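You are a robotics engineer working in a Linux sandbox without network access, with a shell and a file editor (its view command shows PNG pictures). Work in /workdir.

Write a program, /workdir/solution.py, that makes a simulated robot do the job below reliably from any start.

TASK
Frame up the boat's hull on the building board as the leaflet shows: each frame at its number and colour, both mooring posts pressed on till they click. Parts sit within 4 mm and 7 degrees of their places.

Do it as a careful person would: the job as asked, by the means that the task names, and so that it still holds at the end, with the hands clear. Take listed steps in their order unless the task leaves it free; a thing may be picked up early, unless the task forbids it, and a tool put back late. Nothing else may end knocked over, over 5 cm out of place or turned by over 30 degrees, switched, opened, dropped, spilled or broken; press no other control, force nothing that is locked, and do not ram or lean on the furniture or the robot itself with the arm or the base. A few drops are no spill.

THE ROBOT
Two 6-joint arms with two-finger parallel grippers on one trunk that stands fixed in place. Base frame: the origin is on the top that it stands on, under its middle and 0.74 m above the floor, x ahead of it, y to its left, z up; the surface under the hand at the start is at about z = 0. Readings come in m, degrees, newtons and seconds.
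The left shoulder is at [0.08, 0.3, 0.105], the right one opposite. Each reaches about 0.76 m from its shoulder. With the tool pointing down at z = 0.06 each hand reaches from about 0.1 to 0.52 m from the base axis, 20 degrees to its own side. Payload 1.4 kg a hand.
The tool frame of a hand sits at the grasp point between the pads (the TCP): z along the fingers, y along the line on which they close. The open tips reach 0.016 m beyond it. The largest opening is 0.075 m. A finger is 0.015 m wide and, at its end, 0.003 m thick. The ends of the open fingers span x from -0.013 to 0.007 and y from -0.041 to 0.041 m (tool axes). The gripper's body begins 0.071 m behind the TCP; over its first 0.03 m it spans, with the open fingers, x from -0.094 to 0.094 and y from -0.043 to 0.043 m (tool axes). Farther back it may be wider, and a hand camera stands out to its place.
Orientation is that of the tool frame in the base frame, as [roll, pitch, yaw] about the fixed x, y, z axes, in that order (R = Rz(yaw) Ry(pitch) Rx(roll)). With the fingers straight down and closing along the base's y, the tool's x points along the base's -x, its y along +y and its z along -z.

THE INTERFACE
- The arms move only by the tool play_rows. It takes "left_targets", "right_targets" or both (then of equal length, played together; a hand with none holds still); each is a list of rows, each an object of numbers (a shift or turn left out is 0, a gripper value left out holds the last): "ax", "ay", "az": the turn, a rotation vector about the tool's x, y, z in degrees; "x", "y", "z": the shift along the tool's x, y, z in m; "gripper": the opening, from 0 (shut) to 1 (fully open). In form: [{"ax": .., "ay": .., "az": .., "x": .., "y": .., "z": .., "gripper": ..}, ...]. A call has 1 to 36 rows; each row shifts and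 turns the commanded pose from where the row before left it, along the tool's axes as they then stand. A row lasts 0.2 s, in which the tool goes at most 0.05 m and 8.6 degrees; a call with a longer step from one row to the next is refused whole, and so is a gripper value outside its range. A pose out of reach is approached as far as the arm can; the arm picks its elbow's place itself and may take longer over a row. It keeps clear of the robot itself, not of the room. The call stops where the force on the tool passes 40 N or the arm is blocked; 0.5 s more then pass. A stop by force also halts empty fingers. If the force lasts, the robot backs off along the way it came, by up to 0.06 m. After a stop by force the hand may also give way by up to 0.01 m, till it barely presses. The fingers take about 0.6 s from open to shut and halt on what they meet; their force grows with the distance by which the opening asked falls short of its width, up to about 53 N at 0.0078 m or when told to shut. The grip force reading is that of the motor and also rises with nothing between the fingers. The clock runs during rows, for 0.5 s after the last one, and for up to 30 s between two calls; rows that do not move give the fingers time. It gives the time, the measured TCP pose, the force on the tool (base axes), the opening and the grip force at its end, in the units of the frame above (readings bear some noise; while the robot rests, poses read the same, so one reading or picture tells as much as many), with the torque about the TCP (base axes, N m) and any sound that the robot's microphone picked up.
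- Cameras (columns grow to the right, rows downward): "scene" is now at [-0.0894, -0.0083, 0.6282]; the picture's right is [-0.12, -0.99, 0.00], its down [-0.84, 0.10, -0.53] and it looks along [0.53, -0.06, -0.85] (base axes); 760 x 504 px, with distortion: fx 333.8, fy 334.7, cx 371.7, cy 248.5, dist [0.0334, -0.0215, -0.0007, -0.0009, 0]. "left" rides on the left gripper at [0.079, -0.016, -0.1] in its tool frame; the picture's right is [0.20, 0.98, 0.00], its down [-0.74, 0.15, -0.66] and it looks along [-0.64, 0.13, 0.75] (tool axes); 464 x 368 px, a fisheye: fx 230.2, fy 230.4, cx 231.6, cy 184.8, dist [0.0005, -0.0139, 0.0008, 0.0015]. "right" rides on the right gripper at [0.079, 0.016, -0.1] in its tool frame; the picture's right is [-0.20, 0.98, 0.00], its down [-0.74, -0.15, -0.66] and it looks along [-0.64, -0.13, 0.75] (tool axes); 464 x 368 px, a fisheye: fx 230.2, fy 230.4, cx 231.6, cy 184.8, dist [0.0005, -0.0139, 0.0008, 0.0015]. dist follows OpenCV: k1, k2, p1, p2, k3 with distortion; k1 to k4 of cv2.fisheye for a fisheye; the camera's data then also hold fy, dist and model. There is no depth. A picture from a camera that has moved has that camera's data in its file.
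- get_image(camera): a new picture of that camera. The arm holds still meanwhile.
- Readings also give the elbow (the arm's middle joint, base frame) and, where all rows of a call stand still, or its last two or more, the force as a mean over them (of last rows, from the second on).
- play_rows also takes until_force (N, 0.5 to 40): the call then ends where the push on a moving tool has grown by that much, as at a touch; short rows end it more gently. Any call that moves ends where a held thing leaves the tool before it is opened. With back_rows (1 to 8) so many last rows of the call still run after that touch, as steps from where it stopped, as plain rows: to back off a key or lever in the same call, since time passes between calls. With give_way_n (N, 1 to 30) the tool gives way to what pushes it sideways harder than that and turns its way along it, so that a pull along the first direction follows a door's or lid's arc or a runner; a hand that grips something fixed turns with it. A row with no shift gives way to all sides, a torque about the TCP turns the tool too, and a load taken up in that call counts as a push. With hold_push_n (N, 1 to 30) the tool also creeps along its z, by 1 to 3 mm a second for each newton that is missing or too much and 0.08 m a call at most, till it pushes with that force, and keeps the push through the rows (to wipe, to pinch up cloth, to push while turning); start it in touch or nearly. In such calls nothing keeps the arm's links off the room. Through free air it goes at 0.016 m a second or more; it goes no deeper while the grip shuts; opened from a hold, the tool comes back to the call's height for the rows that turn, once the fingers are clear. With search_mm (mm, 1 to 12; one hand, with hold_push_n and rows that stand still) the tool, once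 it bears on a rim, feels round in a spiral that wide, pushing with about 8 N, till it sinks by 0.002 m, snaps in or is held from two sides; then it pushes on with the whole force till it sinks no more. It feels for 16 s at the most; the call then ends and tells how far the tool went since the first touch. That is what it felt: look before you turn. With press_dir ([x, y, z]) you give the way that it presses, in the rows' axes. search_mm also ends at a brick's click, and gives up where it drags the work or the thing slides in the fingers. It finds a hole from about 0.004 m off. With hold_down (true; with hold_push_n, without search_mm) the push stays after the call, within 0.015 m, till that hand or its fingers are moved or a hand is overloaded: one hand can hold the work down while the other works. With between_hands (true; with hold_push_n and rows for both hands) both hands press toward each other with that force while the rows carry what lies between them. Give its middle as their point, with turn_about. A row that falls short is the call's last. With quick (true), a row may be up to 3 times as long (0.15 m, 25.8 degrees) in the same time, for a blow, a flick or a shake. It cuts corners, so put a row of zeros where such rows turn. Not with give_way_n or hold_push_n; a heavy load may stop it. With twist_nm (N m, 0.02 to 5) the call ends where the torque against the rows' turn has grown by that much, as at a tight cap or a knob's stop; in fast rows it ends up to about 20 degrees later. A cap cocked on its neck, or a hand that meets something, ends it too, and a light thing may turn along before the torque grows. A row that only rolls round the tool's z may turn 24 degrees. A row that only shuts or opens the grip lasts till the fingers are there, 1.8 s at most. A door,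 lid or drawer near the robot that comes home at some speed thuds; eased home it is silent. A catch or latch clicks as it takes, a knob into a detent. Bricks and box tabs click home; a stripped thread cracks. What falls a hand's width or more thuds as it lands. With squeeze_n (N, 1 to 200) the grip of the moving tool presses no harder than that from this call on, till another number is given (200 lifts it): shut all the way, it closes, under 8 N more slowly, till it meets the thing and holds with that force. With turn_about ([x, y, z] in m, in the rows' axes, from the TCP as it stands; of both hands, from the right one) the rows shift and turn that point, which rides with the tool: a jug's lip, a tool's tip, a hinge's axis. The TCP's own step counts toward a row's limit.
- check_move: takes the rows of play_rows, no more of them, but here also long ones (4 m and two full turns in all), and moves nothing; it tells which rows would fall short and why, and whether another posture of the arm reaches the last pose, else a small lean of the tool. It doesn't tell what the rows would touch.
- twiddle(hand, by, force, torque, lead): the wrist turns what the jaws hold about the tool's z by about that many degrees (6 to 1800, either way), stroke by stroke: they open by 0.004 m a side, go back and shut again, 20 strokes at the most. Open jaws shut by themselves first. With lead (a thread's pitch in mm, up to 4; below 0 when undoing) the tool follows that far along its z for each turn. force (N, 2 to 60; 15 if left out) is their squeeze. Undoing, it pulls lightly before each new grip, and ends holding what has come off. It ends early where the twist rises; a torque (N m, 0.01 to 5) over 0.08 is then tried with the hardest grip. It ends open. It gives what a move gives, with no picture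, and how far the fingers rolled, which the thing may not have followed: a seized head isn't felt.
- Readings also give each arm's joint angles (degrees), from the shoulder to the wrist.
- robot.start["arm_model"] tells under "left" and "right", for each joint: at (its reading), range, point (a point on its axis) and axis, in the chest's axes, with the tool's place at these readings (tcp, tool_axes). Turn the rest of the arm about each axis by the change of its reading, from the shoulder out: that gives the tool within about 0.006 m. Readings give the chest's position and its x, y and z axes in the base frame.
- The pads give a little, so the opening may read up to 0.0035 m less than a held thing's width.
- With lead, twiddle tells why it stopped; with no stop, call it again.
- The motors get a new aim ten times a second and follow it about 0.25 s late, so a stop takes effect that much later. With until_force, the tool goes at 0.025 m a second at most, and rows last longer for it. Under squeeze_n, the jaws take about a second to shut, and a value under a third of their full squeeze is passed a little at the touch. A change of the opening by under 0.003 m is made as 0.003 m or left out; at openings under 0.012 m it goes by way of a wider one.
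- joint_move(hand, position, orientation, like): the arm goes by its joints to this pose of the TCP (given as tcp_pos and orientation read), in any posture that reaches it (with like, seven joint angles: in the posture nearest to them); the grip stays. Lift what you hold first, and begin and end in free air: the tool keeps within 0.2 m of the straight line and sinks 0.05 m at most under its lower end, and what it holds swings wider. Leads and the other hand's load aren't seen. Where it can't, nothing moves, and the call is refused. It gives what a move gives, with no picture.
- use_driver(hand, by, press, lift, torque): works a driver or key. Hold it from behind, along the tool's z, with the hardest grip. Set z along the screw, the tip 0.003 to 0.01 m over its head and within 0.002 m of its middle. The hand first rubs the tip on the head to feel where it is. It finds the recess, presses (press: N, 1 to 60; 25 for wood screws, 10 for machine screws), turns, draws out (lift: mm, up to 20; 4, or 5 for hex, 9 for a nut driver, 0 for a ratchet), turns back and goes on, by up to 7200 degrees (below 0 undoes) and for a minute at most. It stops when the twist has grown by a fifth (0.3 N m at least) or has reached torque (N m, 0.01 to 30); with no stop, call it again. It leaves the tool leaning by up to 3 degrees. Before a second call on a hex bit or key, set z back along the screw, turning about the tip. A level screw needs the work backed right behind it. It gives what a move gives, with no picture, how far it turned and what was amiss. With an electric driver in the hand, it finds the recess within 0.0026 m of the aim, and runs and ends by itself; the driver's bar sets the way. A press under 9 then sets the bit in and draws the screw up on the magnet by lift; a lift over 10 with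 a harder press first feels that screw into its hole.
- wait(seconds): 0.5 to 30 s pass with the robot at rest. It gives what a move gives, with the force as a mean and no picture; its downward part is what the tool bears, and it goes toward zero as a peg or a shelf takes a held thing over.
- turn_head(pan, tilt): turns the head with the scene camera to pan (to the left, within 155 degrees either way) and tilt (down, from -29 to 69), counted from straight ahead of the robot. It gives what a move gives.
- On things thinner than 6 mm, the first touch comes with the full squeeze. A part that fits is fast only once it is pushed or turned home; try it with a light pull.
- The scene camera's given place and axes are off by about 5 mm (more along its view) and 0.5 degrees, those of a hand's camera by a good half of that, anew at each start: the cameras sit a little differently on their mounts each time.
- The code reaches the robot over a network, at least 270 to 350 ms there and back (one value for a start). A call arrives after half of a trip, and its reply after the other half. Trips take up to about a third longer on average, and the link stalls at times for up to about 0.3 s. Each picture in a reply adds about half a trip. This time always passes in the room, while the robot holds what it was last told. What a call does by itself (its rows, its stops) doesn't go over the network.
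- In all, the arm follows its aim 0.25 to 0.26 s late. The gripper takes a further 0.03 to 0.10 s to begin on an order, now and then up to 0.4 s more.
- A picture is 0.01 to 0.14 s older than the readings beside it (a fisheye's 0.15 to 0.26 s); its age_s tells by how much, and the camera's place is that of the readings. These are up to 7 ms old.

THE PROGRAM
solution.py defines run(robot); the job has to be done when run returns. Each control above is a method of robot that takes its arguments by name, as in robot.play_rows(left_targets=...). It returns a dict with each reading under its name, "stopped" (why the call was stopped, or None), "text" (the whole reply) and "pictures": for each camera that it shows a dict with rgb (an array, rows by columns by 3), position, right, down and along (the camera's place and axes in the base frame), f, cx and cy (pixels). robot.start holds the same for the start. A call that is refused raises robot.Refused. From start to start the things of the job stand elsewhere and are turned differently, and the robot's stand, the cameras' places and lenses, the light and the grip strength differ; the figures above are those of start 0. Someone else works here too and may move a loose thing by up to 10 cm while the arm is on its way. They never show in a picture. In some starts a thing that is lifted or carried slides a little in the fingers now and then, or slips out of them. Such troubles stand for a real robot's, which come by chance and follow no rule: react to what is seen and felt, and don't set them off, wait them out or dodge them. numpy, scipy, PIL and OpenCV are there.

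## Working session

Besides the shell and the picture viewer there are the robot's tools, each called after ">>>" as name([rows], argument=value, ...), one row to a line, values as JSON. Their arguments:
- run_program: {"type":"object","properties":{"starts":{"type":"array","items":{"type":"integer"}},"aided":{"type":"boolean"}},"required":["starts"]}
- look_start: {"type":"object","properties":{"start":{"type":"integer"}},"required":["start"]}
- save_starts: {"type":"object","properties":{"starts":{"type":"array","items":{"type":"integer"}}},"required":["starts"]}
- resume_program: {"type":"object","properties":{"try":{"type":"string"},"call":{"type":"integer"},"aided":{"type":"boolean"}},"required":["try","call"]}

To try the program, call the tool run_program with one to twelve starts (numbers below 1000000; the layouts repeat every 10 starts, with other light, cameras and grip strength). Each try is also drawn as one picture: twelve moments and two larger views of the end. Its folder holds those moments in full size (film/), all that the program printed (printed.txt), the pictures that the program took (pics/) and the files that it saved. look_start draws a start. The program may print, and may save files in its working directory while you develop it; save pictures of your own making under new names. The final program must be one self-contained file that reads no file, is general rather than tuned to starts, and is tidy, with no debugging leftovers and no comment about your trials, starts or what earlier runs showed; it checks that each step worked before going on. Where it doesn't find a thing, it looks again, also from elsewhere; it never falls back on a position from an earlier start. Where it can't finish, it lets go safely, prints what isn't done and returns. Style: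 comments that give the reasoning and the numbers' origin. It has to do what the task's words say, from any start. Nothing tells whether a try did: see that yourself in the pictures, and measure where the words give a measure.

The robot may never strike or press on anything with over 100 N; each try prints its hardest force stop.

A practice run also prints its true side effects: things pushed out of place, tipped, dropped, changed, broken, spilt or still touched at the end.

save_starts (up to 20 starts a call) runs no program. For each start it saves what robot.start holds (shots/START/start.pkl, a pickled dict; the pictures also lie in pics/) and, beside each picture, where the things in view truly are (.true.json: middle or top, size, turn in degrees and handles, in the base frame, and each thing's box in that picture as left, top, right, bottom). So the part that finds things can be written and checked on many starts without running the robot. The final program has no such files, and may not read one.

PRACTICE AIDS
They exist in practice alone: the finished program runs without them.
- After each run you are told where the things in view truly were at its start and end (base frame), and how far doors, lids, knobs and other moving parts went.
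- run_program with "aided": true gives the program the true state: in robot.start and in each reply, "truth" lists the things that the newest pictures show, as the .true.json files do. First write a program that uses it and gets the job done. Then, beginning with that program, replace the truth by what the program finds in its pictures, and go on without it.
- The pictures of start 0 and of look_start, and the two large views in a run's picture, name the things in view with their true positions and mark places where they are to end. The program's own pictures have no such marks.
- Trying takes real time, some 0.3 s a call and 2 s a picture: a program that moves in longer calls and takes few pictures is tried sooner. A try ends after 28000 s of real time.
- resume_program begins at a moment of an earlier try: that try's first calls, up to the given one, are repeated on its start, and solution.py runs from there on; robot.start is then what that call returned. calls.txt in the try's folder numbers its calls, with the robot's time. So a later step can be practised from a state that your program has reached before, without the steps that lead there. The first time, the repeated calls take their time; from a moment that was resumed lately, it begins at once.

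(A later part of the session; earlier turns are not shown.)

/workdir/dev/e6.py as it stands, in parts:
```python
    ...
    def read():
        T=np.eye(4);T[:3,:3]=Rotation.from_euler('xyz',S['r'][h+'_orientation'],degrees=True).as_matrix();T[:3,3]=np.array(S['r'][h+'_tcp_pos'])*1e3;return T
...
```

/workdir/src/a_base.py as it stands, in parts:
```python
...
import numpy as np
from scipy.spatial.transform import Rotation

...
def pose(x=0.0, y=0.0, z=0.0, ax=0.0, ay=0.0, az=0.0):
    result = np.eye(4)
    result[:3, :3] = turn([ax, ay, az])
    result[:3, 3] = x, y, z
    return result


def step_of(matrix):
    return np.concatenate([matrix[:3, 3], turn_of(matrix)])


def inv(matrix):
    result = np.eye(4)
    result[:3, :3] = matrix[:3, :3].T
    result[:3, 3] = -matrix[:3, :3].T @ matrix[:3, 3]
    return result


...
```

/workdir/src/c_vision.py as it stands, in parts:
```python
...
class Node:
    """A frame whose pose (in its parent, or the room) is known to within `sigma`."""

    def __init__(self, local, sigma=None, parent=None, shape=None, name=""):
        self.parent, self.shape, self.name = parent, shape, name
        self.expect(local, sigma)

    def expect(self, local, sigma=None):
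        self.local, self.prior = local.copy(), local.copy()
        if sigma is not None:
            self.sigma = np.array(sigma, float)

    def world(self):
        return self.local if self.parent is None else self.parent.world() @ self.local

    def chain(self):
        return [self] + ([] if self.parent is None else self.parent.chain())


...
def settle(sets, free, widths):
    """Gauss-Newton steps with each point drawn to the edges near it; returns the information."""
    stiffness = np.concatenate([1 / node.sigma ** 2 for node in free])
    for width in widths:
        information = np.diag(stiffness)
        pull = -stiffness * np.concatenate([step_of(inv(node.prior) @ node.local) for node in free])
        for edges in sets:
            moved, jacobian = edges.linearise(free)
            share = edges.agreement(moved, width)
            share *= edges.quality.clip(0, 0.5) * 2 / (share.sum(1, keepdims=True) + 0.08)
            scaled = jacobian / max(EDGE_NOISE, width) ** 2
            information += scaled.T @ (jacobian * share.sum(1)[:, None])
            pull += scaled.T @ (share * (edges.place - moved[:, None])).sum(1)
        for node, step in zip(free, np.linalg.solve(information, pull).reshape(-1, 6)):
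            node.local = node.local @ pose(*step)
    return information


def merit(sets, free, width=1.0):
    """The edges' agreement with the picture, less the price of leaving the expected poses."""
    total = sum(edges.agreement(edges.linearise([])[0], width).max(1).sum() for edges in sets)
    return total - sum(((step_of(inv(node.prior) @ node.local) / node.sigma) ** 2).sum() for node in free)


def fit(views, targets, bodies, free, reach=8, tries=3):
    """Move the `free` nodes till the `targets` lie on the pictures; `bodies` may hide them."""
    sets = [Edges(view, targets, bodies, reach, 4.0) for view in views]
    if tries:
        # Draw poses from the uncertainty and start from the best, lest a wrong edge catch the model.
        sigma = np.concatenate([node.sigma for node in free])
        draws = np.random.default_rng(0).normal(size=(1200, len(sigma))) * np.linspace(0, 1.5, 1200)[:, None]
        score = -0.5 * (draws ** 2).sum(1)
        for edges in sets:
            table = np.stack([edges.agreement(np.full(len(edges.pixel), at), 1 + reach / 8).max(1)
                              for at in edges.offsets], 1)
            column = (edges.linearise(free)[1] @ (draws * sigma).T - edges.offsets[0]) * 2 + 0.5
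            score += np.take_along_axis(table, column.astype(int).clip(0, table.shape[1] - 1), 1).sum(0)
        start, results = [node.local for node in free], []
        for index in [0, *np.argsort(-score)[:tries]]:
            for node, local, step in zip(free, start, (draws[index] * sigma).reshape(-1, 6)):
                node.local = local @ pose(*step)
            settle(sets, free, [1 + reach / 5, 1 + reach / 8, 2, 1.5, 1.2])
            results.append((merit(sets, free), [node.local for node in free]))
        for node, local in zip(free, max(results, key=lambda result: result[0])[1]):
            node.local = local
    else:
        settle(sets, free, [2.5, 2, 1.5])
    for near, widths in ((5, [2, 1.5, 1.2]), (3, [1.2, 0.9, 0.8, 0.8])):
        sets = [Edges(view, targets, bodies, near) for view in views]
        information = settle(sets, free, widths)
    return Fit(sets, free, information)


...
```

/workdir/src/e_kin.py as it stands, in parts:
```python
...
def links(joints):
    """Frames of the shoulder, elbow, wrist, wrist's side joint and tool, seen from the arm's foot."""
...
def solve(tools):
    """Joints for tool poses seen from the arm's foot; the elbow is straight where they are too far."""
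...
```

```bash
cd /workdir && cat dev/dv.py dev/lay.py dev/xlib.py dev/t11.py dev/e6.py dev/m_fing2.py dev/m_arm2.py; ls shots/0 shots/0/pics; python3 dev/t11.py
```

```text
import sys,pickle,glob,os
sys.path.insert(0,'/workdir/dev')
for f in ['a_base','b_shape','c_vision','d_parts']: exec(open(f'/workdir/src/{f}.py').read())
from mont import mont
np.set_printoptions(precision=2,suppress=True,linewidth=170)
def campose(pic):
    T=np.eye(4);U,_,V=np.linalg.svd(np.array([pic['right'],pic['down'],pic['along']]).T);T[:3,:3]=U@V;T[:3,3]=np.array(pic['position'])*1e3;return T
def toolpose(read,h):
    T=np.eye(4);T[:3,:3]=Rotation.from_euler('xyz',read[h+'_orientation'],degrees=True).as_matrix();T[:3,3]=np.array(read[h+'_tcp_pos'])*1e3;return T
def bright(rgb,g=0.75): return (255*(np.clip(rgb,0,255)[...,::-1]/255.)**g).astype(np.uint8)
def overlay(view,targets,bodies,sc=2,crop=None,label=''):
    im=cv2.resize(bright(view.rgb),None,fx=sc,fy=sc,interpolation=cv2.INTER_CUBIC)
    e=Edges(view,targets,bodies,3,2.5)
    a=e.agreement(np.zeros(len(e.pixel)),1.0).max(1)
    for p,q in zip(e.pixel,a):
        cv2.circle(im,tuple(np.round(((p+0.5)*sc-0.5)*16).astype(int)),14,(0,255,0) if q>0.15 else (0,0,255),-1,cv2.LINE_AA,4)
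    if crop: im=im[:int(crop*sc)]
    cv2.putText(im,label,(5,18),0,0.55,(0,255,255),2)
    return im
def ortho(view,T,xs,ys,res=0.25,grid=10,g=0.75):
    # picture of the x-y plane of frame T; x to the right, y up
    a,b=np.meshgrid(np.arange(xs[0],xs[1],res),np.arange(ys[1],ys[0],-res))
    px=view.project(apply(T,np.stack([a,b,0*a],-1)))
    im=bright(view.sample(px,view.rgb),g);im[~view.inside(px,0)]=0
    return gridded(im,xs,ys,res,grid)
def gridded(im,xs,ys,res,grid):
    o=im.copy()
    if grid:
        for x in np.arange(np.ceil(xs[0]/grid)*grid,xs[1],grid):
            k=int(round((x-xs[0])/res));cv2.line(o,(k,0),(k,o.shape[0]),(255,255,0),1)
        for y in np.arange(np.ceil(ys[0]/grid)*grid,ys[1],grid):
            k=int(round((ys[1]-y)/res));cv2.line(o,(0,k),(o.shape[1],k),(255,255,0),1)
        im=cv2.addWeighted(im,0.75,o,0.25,0)
        for x in np.arange(np.ceil(xs[0]/grid)*grid,xs[1],grid): cv2.putText(im,'%d'%x,(int((x-xs[0])/res)-8,12),0,0.38,(255,255,255),1)
        for y in np.arange(np.ceil(ys[0]/grid)*grid,ys[1],grid): cv2.putText(im,'%d'%y,(0,int((ys[1]-y)/res)+4),0,0.38,(255,255,255),1)
    return im
XZ=pose(ax=90)   # frame whose x,y are the parent's x,z
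YZ=np.array([[0,0,1,0],[1,0,0,0],[0,1,0,0],[0,0,0,1.]])
def shapefit(make,P,names,sets_fn,free,iters=3):
    """make(P)->{body:[solids]}; fits the named params with the free nodes"""
    def build(P):
        return {b:Shape(s) for b,s in make(P).items()}
    for it in range(iters):
        for b,s in build(P).items(): b.shape=s
        sets=sets_fn()
        # per-sample derivative of the local point by each param: via edge ends
        def ends(P):
            return {b:np.array([(e[0],e[1]) for so in s for e in so.edges()]) for b,s in make(P).items()}
        E0=ends(P);dE=[]
        for n in names:
            Q=dict(P);Q[n]+=0.01;E1=ends(Q);dE.append({b:(E1[b]-E0[b])/0.01 for b in E0})
        D=[]
        for e in sets:
            d=np.zeros((len(e.local),len(names),3))
            for i,b in enumerate(e.targets):
                if b not in E0: continue
                m=np.nonzero(e.which==i)[0]
                if not len(m): continue
                A=E0[b][:,0];V=E0[b][:,1]-A
                t=(((e.local[m][:,None]-A)*V).sum(-1)/(V*V).sum(-1)).clip(0,1)
                k=np.linalg.norm(A+t[...,None]*V-e.local[m][:,None],axis=-1).argmin(1);t=t[np.arange(len(m)),k][:,None]
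                for j in range(len(names)): d[m,j]=dE[j][b][k,0]*(1-t)+dE[j][b][k,1]*t
            D.append(d)
        tot=np.zeros(len(names))
        for width in [2,1.5,1,0.8,0.8]:
            st=np.concatenate([1/n.sigma**2 for n in free]+[np.full(len(names),1/3.**2)])
            H=np.diag(st);g=-st*np.concatenate([step_of(inv(n.prior)@n.local) for n in free]+[tot])
            for e,d in zip(sets,D):
                if not len(e.local): continue
                moved,J=e.linearise(free);Js=np.zeros((len(moved),len(names)));l0=e.local
                G=[]
                for ax in np.eye(3):
                    e.local=l0+0.01*ax;G.append((e.linearise([])[0]-moved)/0.01)
                e.local=l0;Js=(d*np.stack(G,1)[:,None]).sum(-1);J=np.hstack([J,Js])
                sh=e.agreement(moved,width);sh*=e.quality.clip(0,.5)*2/(sh.sum(1,keepdims=True)+0.08)
                H+=J.T@(J*sh.sum(1)[:,None]);g+=J.T@(sh*(e.place-moved[:,None])).sum(1)
            x=np.linalg.solve(H,g)
            for n,s in zip(free,x[:6*len(free)].reshape(-1,6)): n.local=n.local@pose(*s)
            dx=x[6*len(free):];tot+=dx
            for e,d in zip(sets,D): e.local=e.local+(d*dx[:,None]).sum(1)
        for n,v in zip(names,tot): P[n]+=v
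    for b,s in build(P).items(): b.shape=s
    sd=np.sqrt(np.diag(np.linalg.inv(H)))[6*len(free):]
    print(', '.join(f'{n}={P[n]:.2f}({s:.2f})' for n,s in zip(names,sd)))
    return P
COL=['red','yellow','green','blue','pink','orange','purple','black']
from dv import *
import json
def start(s): return pickle.load(open(f'/workdir/shots/{s}/start.pkl','rb'))
def truth(s): return json.load(open(glob.glob(f'/workdir/shots/{s}/pics/*scene*.true.json')[0]))['things']
if __name__=='__main__':
    BS=board_shape();out={};ims=[]
    for s in range(20):
        p=start(s)['pictures']['scene'];v=View(p,Node(campose(p)))
        # white mask in top view
        a,b=np.meshgrid(np.arange(350,600,2.),np.arange(-350,450,2.),indexing='ij');top=v.sample(v.project(np.stack([a,b,a*0+16],-1)))
        red=(top[...,0]>2.2*top[...,1])&(top[...,0]>2.2*top[...,2])&(top[...,0]>70)
        w=(top.min(-1)>0.72*top.max(-1))&(top.min(-1)>120)
        k=np.zeros((81,241),np.float32)-1;k[10:-10,10:-10]=1;k[-10:]=0
        sc=cv2.filter2D(w.astype(np.float32)*2-1,-1,k);i,j=np.unravel_index(sc.argmax(),sc.shape)
        B=Node(pose(a[i,j],b[i,j],0,az=-90),[8,8,.01,.01,.01,2],shape=BS)
        for r in(14,8): f=fit([v],[B],[B],[B],reach=r,tries=6)
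        print(s,a[i,j],b[i,j],step_of(B.local),f.support(B));out[s]=B.local
        if s<10: ims.append(overlay(v,[B],[B],1)[:330,120:640])
    pickle.dump(out,open('../tmp/boards.pkl','wb'));mont(ims,3,'../tmp/a.png')
import pickle, time, os
LOG=[]
def Rof(rpy): return Rot.from_euler('xyz',rpy,degrees=True).as_matrix()
def rvec(R): return Rot.from_matrix(R).as_rotvec(degrees=True)
class X:
    def __init__(s,robot):
        s.r=robot; s.last=robot.start; s.n=0
        s.cmd={h:s.pose(h) for h in('left','right')}
    def pose(s,h): return np.array(s.last[h+'_tcp_pos']),Rof(s.last[h+'_orientation'])
    def play(s,h,poses,grip=None,hold=0,**kw):
        rows=[];p0,R0=s.cmd[h]
        for p,R in poses:
            d=R0.T@(p-p0);rv=rvec(R0.T@R)
            rows.append(dict(x=d[0],y=d[1],z=d[2],ax=rv[0],ay=rv[1],az=rv[2]));p0,R0=p,R
            if grip is not None: rows[-1]['gripper']=grip
        rows=[{k:float(v) for k,v in r.items()} for r in rows]+[{}]*hold
        for i in range(0,len(rows),36):
            s.last=s.r.play_rows(**{h+'_targets':rows[i:i+36]},**kw)
            if s.last['stopped']: break
        s.cmd[h]=(p0,R0)
        q,Q=s.pose(h)
        print('go',h,np.round(p0,4),'err mm',np.round((q-p0)*1e3,1),'deg',np.round(rvec(Q@R0.T),1),'stop',s.last['stopped'],'t',s.last['time'],'F',s.last[h+'_force'],'w',s.last[h+'_width'],s.last[h+'_gripper_force'],[ (k,v) for k,v in s.last.items() if 'sound' in k or 'short' in k])
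        if np.linalg.norm(q-p0)>0.012 or s.last['stopped']:
            print('DESYNC',[l for l in s.last['text'].split('\n') if not l.startswith(('left_','right_','chest','head','time'))],s.last[h+'_joint angles']); s.cmd[h]=(q,Q)
        return s.last
    def line(s,h,p,R=None,step=0.03,astep=6,**kw):
        p=np.array(p,float);p0,R0=s.cmd[h]
        if R is None: R=R0
        rv=rvec(R0.T@R);n=int(max(1,np.ceil(np.linalg.norm(p-p0)/step),np.ceil(np.linalg.norm(rv)/astep)))
        return s.play(h,[(p0+(p-p0)*k/n,R0@Rot.from_rotvec(rv*k/n,degrees=True).as_matrix()) for k in range(1,n+1)],**kw)
    def go(s,h,p,R,zs=0.13,**kw):
        p=np.array(p,float);p0,R0=s.cmd[h]
        if margin(h,p,R)<1: print('UNREACHABLE',h,p,ik(h,p,R));return None
        qa,qb=ik(h,p0,R0),ik(h,p,R)
        def lifted(q,z):
            q=q.copy()
            while fk(h,q)[0][2]<z: q[1]-=0.2; 
            return q
        far=np.linalg.norm(p-p0)>0.03 or np.linalg.norm(rvec(R0.T@R))>10
        way=[qa]+([lifted(qa+(qb-qa)*t,zs) for t in np.linspace(0,1,7)] if far else [])+[qb]
        fine=[fk(h,a+(b-a)*t) for a,b in zip(way,way[1:]) for t in np.linspace(0,1,30)]
        out=[];pl,Rl=p0,R0
        for a in fine:
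            if np.linalg.norm(a[0]-pl)>0.033 or np.linalg.norm(rvec(Rl.T@a[1]))>6.5: out.append(a);pl,Rl=a
        return s.play(h,out+[(p,R)],**kw)
    def view(s,h,T,head,pitch,d=0.16,off=18,tag='',zmin=0.0,**kw):
        R=down(head,pitch);v=rz(head)@ry(-(41-off+pitch))@np.array([0,0,-1.])
        p=np.array(T)-v*d-R@np.array([0.079,-0.016*SIDE[h],-0.1])
        if p[2]<zmin: p-=v*(zmin-p[2])/-v[2]
        if s.go(h,p,R,hold=1,**kw) is not None: s.pic(h,tag)
    def pic(s,cam,tag=''):
        r=s.r.get_image(camera=cam)
        LOG.append(dict(tag=tag,cam=cam,pic=r['pictures'][cam],read={k:v for k,v in s.last.items() if k!='pictures'},truth=r.get('truth')))
        print('pic',len(LOG)-1,cam,tag)
        return r
    def save(s,name='log.pkl'):
        pickle.dump(LOG,open(name,'wb'))
from lay import *
Bs=pickle.load(open('../tmp/boards.pkl','rb'))
C={0:[(131,30),(327,24),(320,164),(155,172)],3:[(103,353),(313,349),(309,498),(127,504)],9:[(146,996),(364,995),(349,1154),(164,1154)],5:[(1218,422),(1395,428),(1385,555),(1223,548)],6:[(197,707),(382,701),(364,835),(209,841)],8:[(1175,695),(1375,708),(1358,852),(1184,838)]}
for s,c in C.items():
    p=start(s)['pictures']['scene'];v=View(p,Node(campose(p)));c=np.array(c,float)-[520*(s%3)-120,330*(s//3)]
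    foot=v.on_level(c[2:],0);w=norm(foot[0]-foot[1]);hs=np.arange(100,400,1.)
    h=hs[np.argmin([abs(norm(np.diff(v.on_level(c[:2],h),axis=0))-w) for h in hs])]
    print(s,apply(inv(Bs[s]),np.vstack([foot,v.on_level(c[:2],h)])).round().tolist())
for s in range(10):
    print(s,step_of(Bs[s])[:2].round(),' '.join(f"{t['name'].split()[-1][:5]}({t['centre'][0]*1e3:.0f},{t['centre'][1]*1e3:.0f},{t['yaw']:.0f})" for i,t in enumerate(truth(s)) if i not in(2,3,6,7)))
import pickle
def run(robot):
    np.set_printoptions(precision=2,suppress=True,linewidth=200)
    h='right';foot=pose(60,-300);S={}
    def tool(q): return foot@links(q)[-1]
    def read():
        T=np.eye(4);T[:3,:3]=Rotation.from_euler('xyz',S['r'][h+'_orientation'],degrees=True).as_matrix();T[:3,3]=np.array(S['r'][h+'_tcp_pos'])*1e3;return T
    def qr(): return solve(inv(foot)@read())
    def play(qs,hold=0):
        rows=[]
        for q in qs:
            s=step_of(inv(tool(S['c']))@tool(q));S['c']=np.array(q)
            rows.append(dict(zip(('x','y','z','ax','ay','az'),map(float,s*[.001,.001,.001,1,1,1]))))
        S['r']=robot.play_rows(right_targets=rows+[{}]*hold)
    P=np.array([470,-60,130.]);R=pointing(0,28)
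    T=shifted(R,P);S['r']=robot.joint_move(hand=h,position=list(P/1e3),orientation=list(Rotation.from_matrix(R[:3,:3]).as_euler('xyz',degrees=True)));S['c']=solve(inv(foot)@T)
    D=[];q=S['c'].copy()
    import os
    J=(1,2) if robot.start['head pan, tilt'][1]<49 else (3,0)
    for j in J:
        for d in [1]*28+[-1]*28:
            q=q+np.eye(6)[j]*d*0.1;play([q],1);D.append((j,q,qr(),S['r'][h+'_joint angles'],S['r'][h+'_force'],S['r'][h+'_wrist_torque'],read()[:3,3]-tool(q)[:3,3]))
    pickle.dump(D,open('d.pkl','wb'))
from a4 import *
from lay import start
PG=dict(x=7.,tip=16,i0=0,t0=2.,t1=4,t2=6.5,t3=13.5,t4=19.5,f0=-6,f1=-19,f2=-33,f3=-50,f4=-62,i1=0,i2=0)
def finger2(P,s):
    g=type('P',(),P)
    return [Solid([(s*g.i1,g.tip),(s*g.t0,g.tip),(s*g.t1,0),(s*g.t2,-16),(s*g.t3,-34),(s*g.t4,-50),(s*g.i1,-50)],0,g.x-.2,g.x,'hand'),
            Solid([(g.x-.2,g.tip),(g.f0,g.tip),(g.f1,0),(g.f2,-16),(g.f3,-34),(g.f4,-46),(g.x-.2,-46)],1,*sorted((s*g.i1,s*(g.i1+.2))),'hand')]
TILT=float(sys.argv[1]) if len(sys.argv)>1 else 2
if __name__=='__main__':
    sets=[];F=[];free=[];groups=[]
    for s in range(20):
        d=start(s)
        for h in('left','right'):
            es=[dict(pic=d['pictures'][h],read=d,cam=h)]
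            if s==14: es+=L5[26:31]+L6[26:31] if h=='left' else L5[59:64]
            groups.append((h,es))
    SH={s:Shape(finger2(PG,s)) for s in(1,-1)}
    for h,es in groups:
        t=Node(pose(z=3000,ax=180));m=inv(toolpose(es[0]['read'],h))@campose(es[0]['pic']);cam=Node(m,[2.2,2.2,3,.3,.3,.3],parent=t);free.append(cam)
        for e in es:
            w=e['read'][h+'_width']*500
            fs=[Node(pose(y=s*w,z=16,ax=s*TILT)@pose(z=-16),parent=t,shape=SH[s]) for s in(1,-1)];F+=[(f,s) for f,s in zip(fs,(1,-1))]
            sets.append((View(e['pic'],cam),fs))
            if e is es[0]: fit([sets[-1][0]],fs,fs,[cam],reach=14,tries=4)
    def mk():
        S=[Edges(v,fs,fs,5) for v,fs in sets]
        for e in S:
            bad=(e.paints[0]==e.paints[1])|(e.local[:,2]<-44);e.quality[bad]=0
        return S
    for k in range(2):
        shapefit(lambda P:{f:finger2(P,s) for f,s in F},PG,[k for k in PG if k not in('i2','i0','x','tip')],mk,free,3)
    print('merit',merit(mk(),free,0.7))
    D=np.array([step_of(inv(c.prior)@c.local) for c in free]);print(D[0::2].mean(0),D[1::2].mean(0),D.std(0));print(D[[8,9,28,29]])
    mont([overlay(v,fs,fs,2.2)[290:640,230:760] for v,fs in [sets[k] for k in (0,1,5,28,29,31,33,41,44)]],3,'../tmp/a.png')
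from dv import *
import kin
from scipy.optimize import least_squares
D=pickle.load(open(sys.argv[1] if len(sys.argv)>1 else '../tmp/arm14.pkl','rb'))
def FK(h,q):
    p,R=kin.fk(h,q);T=np.eye(4);T[:3,:3]=R;T[:3,3]=p*1e3;return T
def torques(h,q):
    # gravity torque: potential by finite differences
    def U(q):
        up=np.array([0,0,1.]);a=(kin.ry(q[1])@up)[2]*0.264;b=a+(kin.ry(q[1]+q[2]-kin.A2)@up)[2]*kin.L2
        p,R=kin.fk(h,q);g=(p+R@[-0.035,0,-0.11])[2]
        return 9.81*(1.3*a/2+1.0*(a+b)/2+0.4*b+0.9*g)
    return np.array([-(U(q+np.eye(6)[k]*0.01)-U(q))/0.01/DEG for k in range(6)])
for d in D:
    d['q']=kin.ik(d['h'],d['read'][:3,3]/1e3,d['read'][:3,:3]);d['tau']=torques(d['h'],d['q'])
    d['W']=np.linalg.cholesky(np.linalg.inv(d['cov']+np.diag([.3,.3,.3,.1,.1,.1])**2)).T
def run(sag,tag):
    def res(x,raw=False):
        r=[];o=[]
        for d in D:
            k=d['h']=='right';y=x[18*k:18*k+18]
            T=pose(x[36],x[37],0,az=x[38])@FK(d['h'],d['q']+y[:6]+y[12:18]*d['tau'])@pose(*y[6:12])
            e=step_of(inv(d['true'])@T);r.append(d['W']@e);o.append(e)
        if raw: return np.array(o)
        s=np.array(([3]*6+[2,2,2,.3,.3,.3]+[sag]*6)*2+[5,5,.3])
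        return np.concatenate(r+[x/s])
    s=least_squares(res,np.zeros(39),loss='soft_l1',f_scale=2);x=s.x
    print(tag,'cost',s.cost,'board',x[36:])
    for k in(0,1): print(' off',x[18*k:18*k+6],'mount',x[18*k+6:18*k+12],'sag',x[18*k+12:18*k+18])
    o=res(x,True);print(' rms',np.sqrt((o**2).mean(0)));return x,o
run(1e-4,'nosag');x,o=run(1,'sag')
print('fit sd',np.median([np.sqrt(np.diag(d['cov'])) for d in D],0))
for d,e in list(zip(D,o))[::3]:
    k=d['h']=='right';y=x[18*k:18*k+18]
    T=inv(pose(x[36],x[37],0,az=x[38]))@d['true']@inv(pose(*y[6:12]))
    print(d['h'][0],np.round(d['q']),kin.ik(d['h'],T[:3,3]/1e3,T[:3,:3])-d['q'],e,d['tau'][1:5])
shots/0:
pics
start.pkl

shots/0/pics:
000_left.json
000_left.png
000_left.true.json
000_right.json
000_right.png
000_right.true.json
000_scene.json
000_scene.png
000_scene.true.jsonTraceback (most recent call last):
  File "/workdir/dev/t11.py", line 2, in <module>
    Bs=pickle.load(open('../tmp/boards.pkl','rb'))
                   ~~~~^^^^^^^^^^^^^^^^^^^^^^^^^^
FileNotFoundError: [Errno 2] No such file or directory: '../tmp/boards.pkl'
```

View /workdir/start0/pics/000_scene.png

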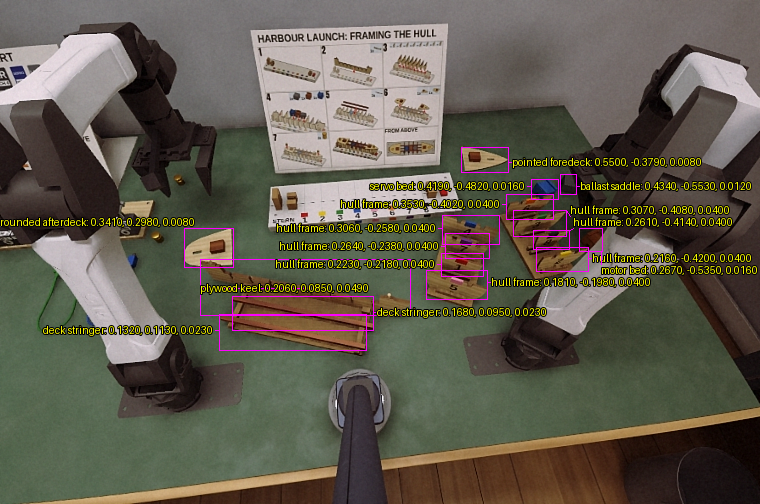

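```bash
cd /workdir/dev && python3 t11.py | tail -10; cat a14.py a4.py mont.py show.py; python3 - <<'E'
import json,glob
print(open('/workdir/shots/0/pics/000_scene.true.json').read()[:1500])
E
```

```text
0 [438. -50.] keel(206,85,-108) frame(181,-198,-116) frame(306,-258,-116) frame(216,-420,-83) frame(353,-402,-83) bed(267,-535,-71) bed(419,-482,-74) saddl(434,-553,-116) strin(132,113,-108) strin(168,95,-108) fored(550,-379,-99) after(341,298,-83)
1 [493.   1.] keel(351,214,-77) frame(219,-191,-84) frame(356,-177,-84) frame(298,-351,-75) frame(432,-315,-75) bed(233,-480,-94) bed(397,-485,-124) saddl(470,-463,-94) strin(273,199,-77) strin(313,203,-77) fored(547,-333,-106) after(606,319,-115)
2 [495.   9.] keel(356,266,-100) frame(239,-227,-76) frame(373,-195,-76) frame(258,-358,-84) frame(396,-343,-84) bed(270,-457,-94) bed(375,-444,-54) saddl(449,-504,-119) strin(279,283,-100) strin(318,270,-100) fored(582,-337,-85) after(518,318,-54)
3 [503.   7.] keel(339,197,-89) frame(235,-214,-84) frame(373,-200,-84) frame(206,-336,-98) frame(343,-355,-98) bed(355,-493,-119) bed(440,-413,-89) saddl(435,-476,-124) strin(259,200,-89) strin(300,194,-89) fored(578,-338,-122) after(519,304,-74)
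4 [492.  -2.] keel(274,208,-90) frame(182,-176,-96) frame(320,-191,-96) frame(278,-333,-87) frame(415,-326,-87) bed(300,-508,-77) bed(356,-450,-111) saddl(515,-454,-84) strin(195,211,-90) strin(235,205,-90) fored(614,-318,-91) after(493,331,-125)
5 [499.   4.] keel(275,215,-72) frame(173,-203,-83) frame(310,-186,-83) frame(287,-351,-90) frame(425,-351,-90) bed(304,-443,-64) bed(428,-478,-88) saddl(530,-437,-76) strin(199,193,-72) strin(239,200,-72) fored(613,-337,-82) after(586,319,-99)
6 [446. -53.] keel(187,49,-106) frame(169,-256,-84) frame(307,-242,-84) frame(193,-386,-97) frame(330,-402,-97) bed(280,-564,-111) bed(303,-506,-77) saddl(431,-466,-107) strin(112,74,-106) strin(149,58,-106) fored(452,-361,-82) after(365,261,-93)
7 [432. -47.] keel(289,205,-100) frame(166,-201,-120) frame(286,-269,-120) frame(158,-410,-87) frame(296,-404,-87) bed(146,-493,-82) bed(305,-516,-118) saddl(440,-470,-101) strin(212,222,-100) strin(250,209,-100) fored(413,-365,-85) after(463,271,-55)
8 [454. 159.] keel(297,380,-81) frame(135,46,-77) frame(269,76,-77) frame(217,-182,-83) frame(354,-166,-83) bed(212,-296,-102) bed(344,-289,-96) saddl(426,-304,-62) strin(219,371,-81) strin(259,371,-81) fored(561,-172,-70) after(427,464,-101)
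9 [489.   4.] keel(257,219,-78) frame(152,-141,-103) frame(286,-173,-103) frame(187,-345,-87) frame(324,-339,-87) bed(340,-478,-60) bed(417,-413,-112) saddl(458,-479,-94) strin(179,206,-78) strin(220,208,-78) fored(506,-311,-80) after(528,299,-119)
from dv import *
import kin
def FK(h,q):
    p,R=kin.fk(h,q);T=np.eye(4);T[:3,:3]=R;T[:3,3]=p*1e3;return T
CAL={14:{'left':([-0.73,0.09,-0.06,-2.57,-0.3,-1.37],[0.7,1.18,-2.61,-0.39,-0.13,0]),'right':([-1.43,0.31,0.24,-0.25,0.88,-3.82],[1.92,-3.05,-2.85,-0.05,0,0.07])}}
def tool14(read,h):
    T=toolpose(read,h);return FK(h,kin.ik(h,T[:3,3]/1e3,T[:3,:3])+CAL[14][h][0])
def view14(e,sig=[2,2,2,.5,.5,.5]):
    h=e['cam'];t=Node(tool14(e['read'],h),sig);return View(e['pic'],Node(pose(*CAL[14][h][1])@inv(toolpose(e['read'],h))@campose(e['pic']),parent=t)),t
L6=pickle.load(open('/workdir/runs/006_start14/log.pkl','rb'));L5=pickle.load(open('/workdir/runs/005_start14/log.pkl','rb'))
from m_keel import *
L4=pickle.load(open('/workdir/runs/004_start4/log.pkl','rb'))
CAL[4]={'left':([-0.98,-0.44,0.6,-2.96,-0.18,-1.21],[1.32,5.06,-0.49,-0.32,0.13,-0.04]),'right':([-1.41,-0.79,1.2,-0.52,0.52,-4.14],[-1.43,-0.41,5.62,0.2,0.21,0.04])}
def view4(e,sig=[2,2,2,.5,.5,.5]):
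    h=e['cam'];T=toolpose(e['read'],h);t=Node(FK(h,kin.ik(h,T[:3,3]/1e3,T[:3,:3])+CAL[4][h][0]),sig)
    return View(e['pic'],Node(pose(*CAL[4][h][1])@inv(T)@campose(e['pic']),parent=t)),t
import sys,cv2,numpy as np
def mont(ims,cols,out,scale=1):
    ims=[cv2.imread(i) if isinstance(i,str) else i for i in ims]
    ims=[cv2.resize(i,None,fx=scale,fy=scale,interpolation=cv2.INTER_CUBIC) if scale!=1 else i for i in ims]
    h=max(i.shape[0] for i in ims);w=max(i.shape[1] for i in ims)
    rows=-(-len(ims)//cols)
    M=np.zeros((rows*h,cols*w,3),np.uint8)
    for k,i in enumerate(ims):
        M[k//cols*h:k//cols*h+i.shape[0],k%cols*w:k%cols*w+i.shape[1]]=i
    cv2.imwrite(out,M)
if __name__=='__main__':
    mont(sys.argv[4:],int(sys.argv[1]),sys.argv[3],float(sys.argv[2]))
import sys,pickle,cv2,numpy as np
sys.path.insert(0,'/workdir/dev')
from mont import mont
L=pickle.load(open(sys.argv[1]+'/log.pkl','rb'))
cols=int(sys.argv[2]);sc=float(sys.argv[3]);ims=[]
crop=int(sys.argv[4])
for i in sys.argv[5:]:
    e=L[int(i)];im=e['pic']['rgb'][...,::-1]
    im=(255*(im/255.)**0.75).astype(np.uint8)
    if e['cam']!='scene': im=im[:crop]
    im=cv2.resize(im,None,fx=sc,fy=sc,interpolation=cv2.INTER_CUBIC)
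    cv2.putText(im,f"{i} {e['tag']}",(5,20),0,0.6,(0,255,255),2);ims.append(im)
mont(ims,cols,'/workdir/tmp/a.png')
{"time_s": 0.0, "things": [{"name": "plywood keel", "centre": [0.206, 0.085, 0.049], "size": [0.397, 0.006, 0.081], "yaw": -108.0, "tilt": 0, "foot_top_z": [0.008, 0.089], "box": [200, 259, 410, 315]}, {"name": "hull frame", "centre": [0.181, -0.198, 0.04], "size": [0.11, 0.004, 0.06], "yaw": -116.0, "tilt": 0, "foot_top_z": [0.01, 0.07], "box": [426, 270, 487, 299]}, {"name": "hull frame", "centre": [0.223, -0.218, 0.04], "size": [0.078, 0.004, 0.06], "yaw": -116.0, "tilt": 0, "foot_top_z": [0.01, 0.07], "box": [441, 253, 483, 276]}, {"name": "hull frame", "centre": [0.264, -0.238, 0.04], "size": [0.086, 0.004, 0.06], "yaw": -116.0, "tilt": 0, "foot_top_z": [0.01, 0.07], "box": [445, 233, 489, 258]}, {"name": "hull frame", "centre": [0.306, -0.258, 0.04], "size": [0.114, 0.004, 0.06], "yaw": -116.0, "tilt": 0, "foot_top_z": [0.01, 0.07], "box": [442, 215, 499, 244]}, {"name": "hull frame", "centre": [0.216, -0.42, 0.04], "size": [0.094, 0.004, 0.06], "yaw": -83.0, "tilt": 0, "foot_top_z": [0.01, 0.07], "box": [536, 247, 588, 271]}, {"name": "hull frame", "centre": [0.261, -0.414, 0.04], "size": [0.066, 0.004, 0.06], "yaw": -83.0, "tilt": 0, "foot_top_z": [0.01, 0.07], "box": [533, 230, 569, 249]}, {"name": "hull frame", "centre": [0.307, -0.408, 0.04], "size": [0.106, 0.004, 0.06], "yaw": -83.0, "tilt": 0, "foot_top_z": [0.01, 0.07], "box": [513, 210, 566, 236]}, {"name": "hull frame", "centre": [0.353, -0.402, 0.04], "size": [0.1, 0.004, 0.06], "yaw": -83.0, "tilt": 0, "foo
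```

```bash
cd /workdir && python3 - <<'E'
import re
s=open('src/c_vision.py').read()
s=s.replace('''    """A frame whose pose (in its parent, or the room) is known to within `sigma`."""

    def __init__(self, local, sigma=None, parent=None, shape=None, name=""):
        self.parent, self.shape, self.name = parent, shape, name
        self.expect(local, sigma)

    def expect(self, local, sigma=None):
        self.local, self.prior = local.copy(), local.copy()
        if sigma is not None:
            self.sigma = np.array(sigma, float)
''','''    """A frame whose pose (in its parent, or the room) is known only roughly."""

    def __init__(self, local, doubt=None, parent=None, shape=None):
        self.parent, self.shape = parent, shape
        self.expect(local, doubt)

    def expect(self, local, doubt=None):
        """`doubt` is a covariance, or the six standard deviations of a step."""
        self.local, self.prior = local.copy(), local.copy()
        if doubt is not None:
            self.doubt = np.diag(np.square(doubt)) if np.ndim(doubt) == 1 else doubt

    def surprise(self):
        step = step_of(inv(self.prior) @ self.local)
        return step @ np.linalg.solve(self.doubt, step)
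''')
s=s.replace('''    stiffness = np.concatenate([1 / node.sigma ** 2 for node in free])
    for width in widths:
        information = np.diag(stiffness)
        pull = -stiffness * np.concatenate''','''    stiffness = block_diag(*[np.linalg.inv(node.doubt) for node in free])
    for width in widths:
        information = stiffness.copy()
        pull = -stiffness @ np.concatenate''')
s=s.replace("sum(((step_of(inv(node.prior) @ node.local) / node.sigma) ** 2).sum() for node in free)","sum(node.surprise() for node in free)")
s=s.replace('''        sigma = np.concatenate([node.sigma for node in free])
        draws = np.random.default_rng(0).normal(size=(1200, len(sigma))) * np.linspace(0, 1.5, 1200)[:, None]
        score = -0.5 * (draws ** 2).sum(1)
''','''        draws = np.random.default_rng(0).normal(size=(1200, 6 * len(free))) * np.linspace(0, 1.5, 1200)[:, None]
        score = -0.5 * (draws ** 2).sum(1)
        draws = draws @ block_diag(*[np.linalg.cholesky(node.doubt) for node in free]).T
''')
s=s.replace("(draws * sigma).T","draws.T").replace("(draws[index] * sigma).reshape","draws[index].reshape")
open('src/c_vision.py','w').write(s)
s=open('src/a_base.py').read()
s=s.replace("from scipy.spatial","from scipy.linalg import block_diag\nfrom scipy.spatial")
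open('src/a_base.py','w').write(s)
s=open('dev/dv.py').read()
s=s.replace("[1/n.sigma**2 for n in free]","[1/np.diag(n.doubt) for n in free]").replace("'d_parts']","'d_parts','e_kin']")
open('dev/dv.py','w').write(s)
E
cat > dev/e7.py <<'E'
import pickle
def run(robot):
    L=[]
    def pic(c,tag):
        r=robot.get_image(camera=c);L.append(dict(tag=tag,cam=c,pic=r['pictures'][c],truth=r.get('truth'),read={k:v for k,v in S['r'].items() if k!='pictures'}))
    S={'r':robot.start}
    def go(h,q):
        s=1 if h=='left' else -1
        T=pose(60,300*s)@links(np.array(q)*[s,1,1,1,s,s])[-1]
        try: S['r']=robot.joint_move(hand=h,position=list(T[:3,3]/1e3),orientation=list(Rotation.from_matrix(T[:3,:3]).as_euler('xyz',degrees=True)))
        except robot.Refused as e: print('refused',h,q,e);return
        print(h,q,S['r'][h+'_joint angles'],S['r']['stopped'],S['r']['time'])
    for p in(-110,110):
        robot.turn_head(pan=p,tilt=40);pic('scene','side')
    robot.turn_head(pan=0,tilt=52)
    for h in('left','right'): go(h,[20,-10,85,90,0,0]);go(h,[70,-10,85,90,0,0]);go(h,[115,0,75,95,0,0])
    pic('scene','A')
    for h in('left','right'): go(h,[120,28,42,98,0,0])
    pic('scene','B');pic('left','B');pic('right','B')
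    for p in(-35,35):
        robot.turn_head(pan=p,tilt=48);pic('scene','B%d'%p)
    pickle.dump(L,open('log.pkl','wb'))
E
cat src/a_base.py src/e_kin.py dev/e7.py > solution.py
```

```text
(no output)
```

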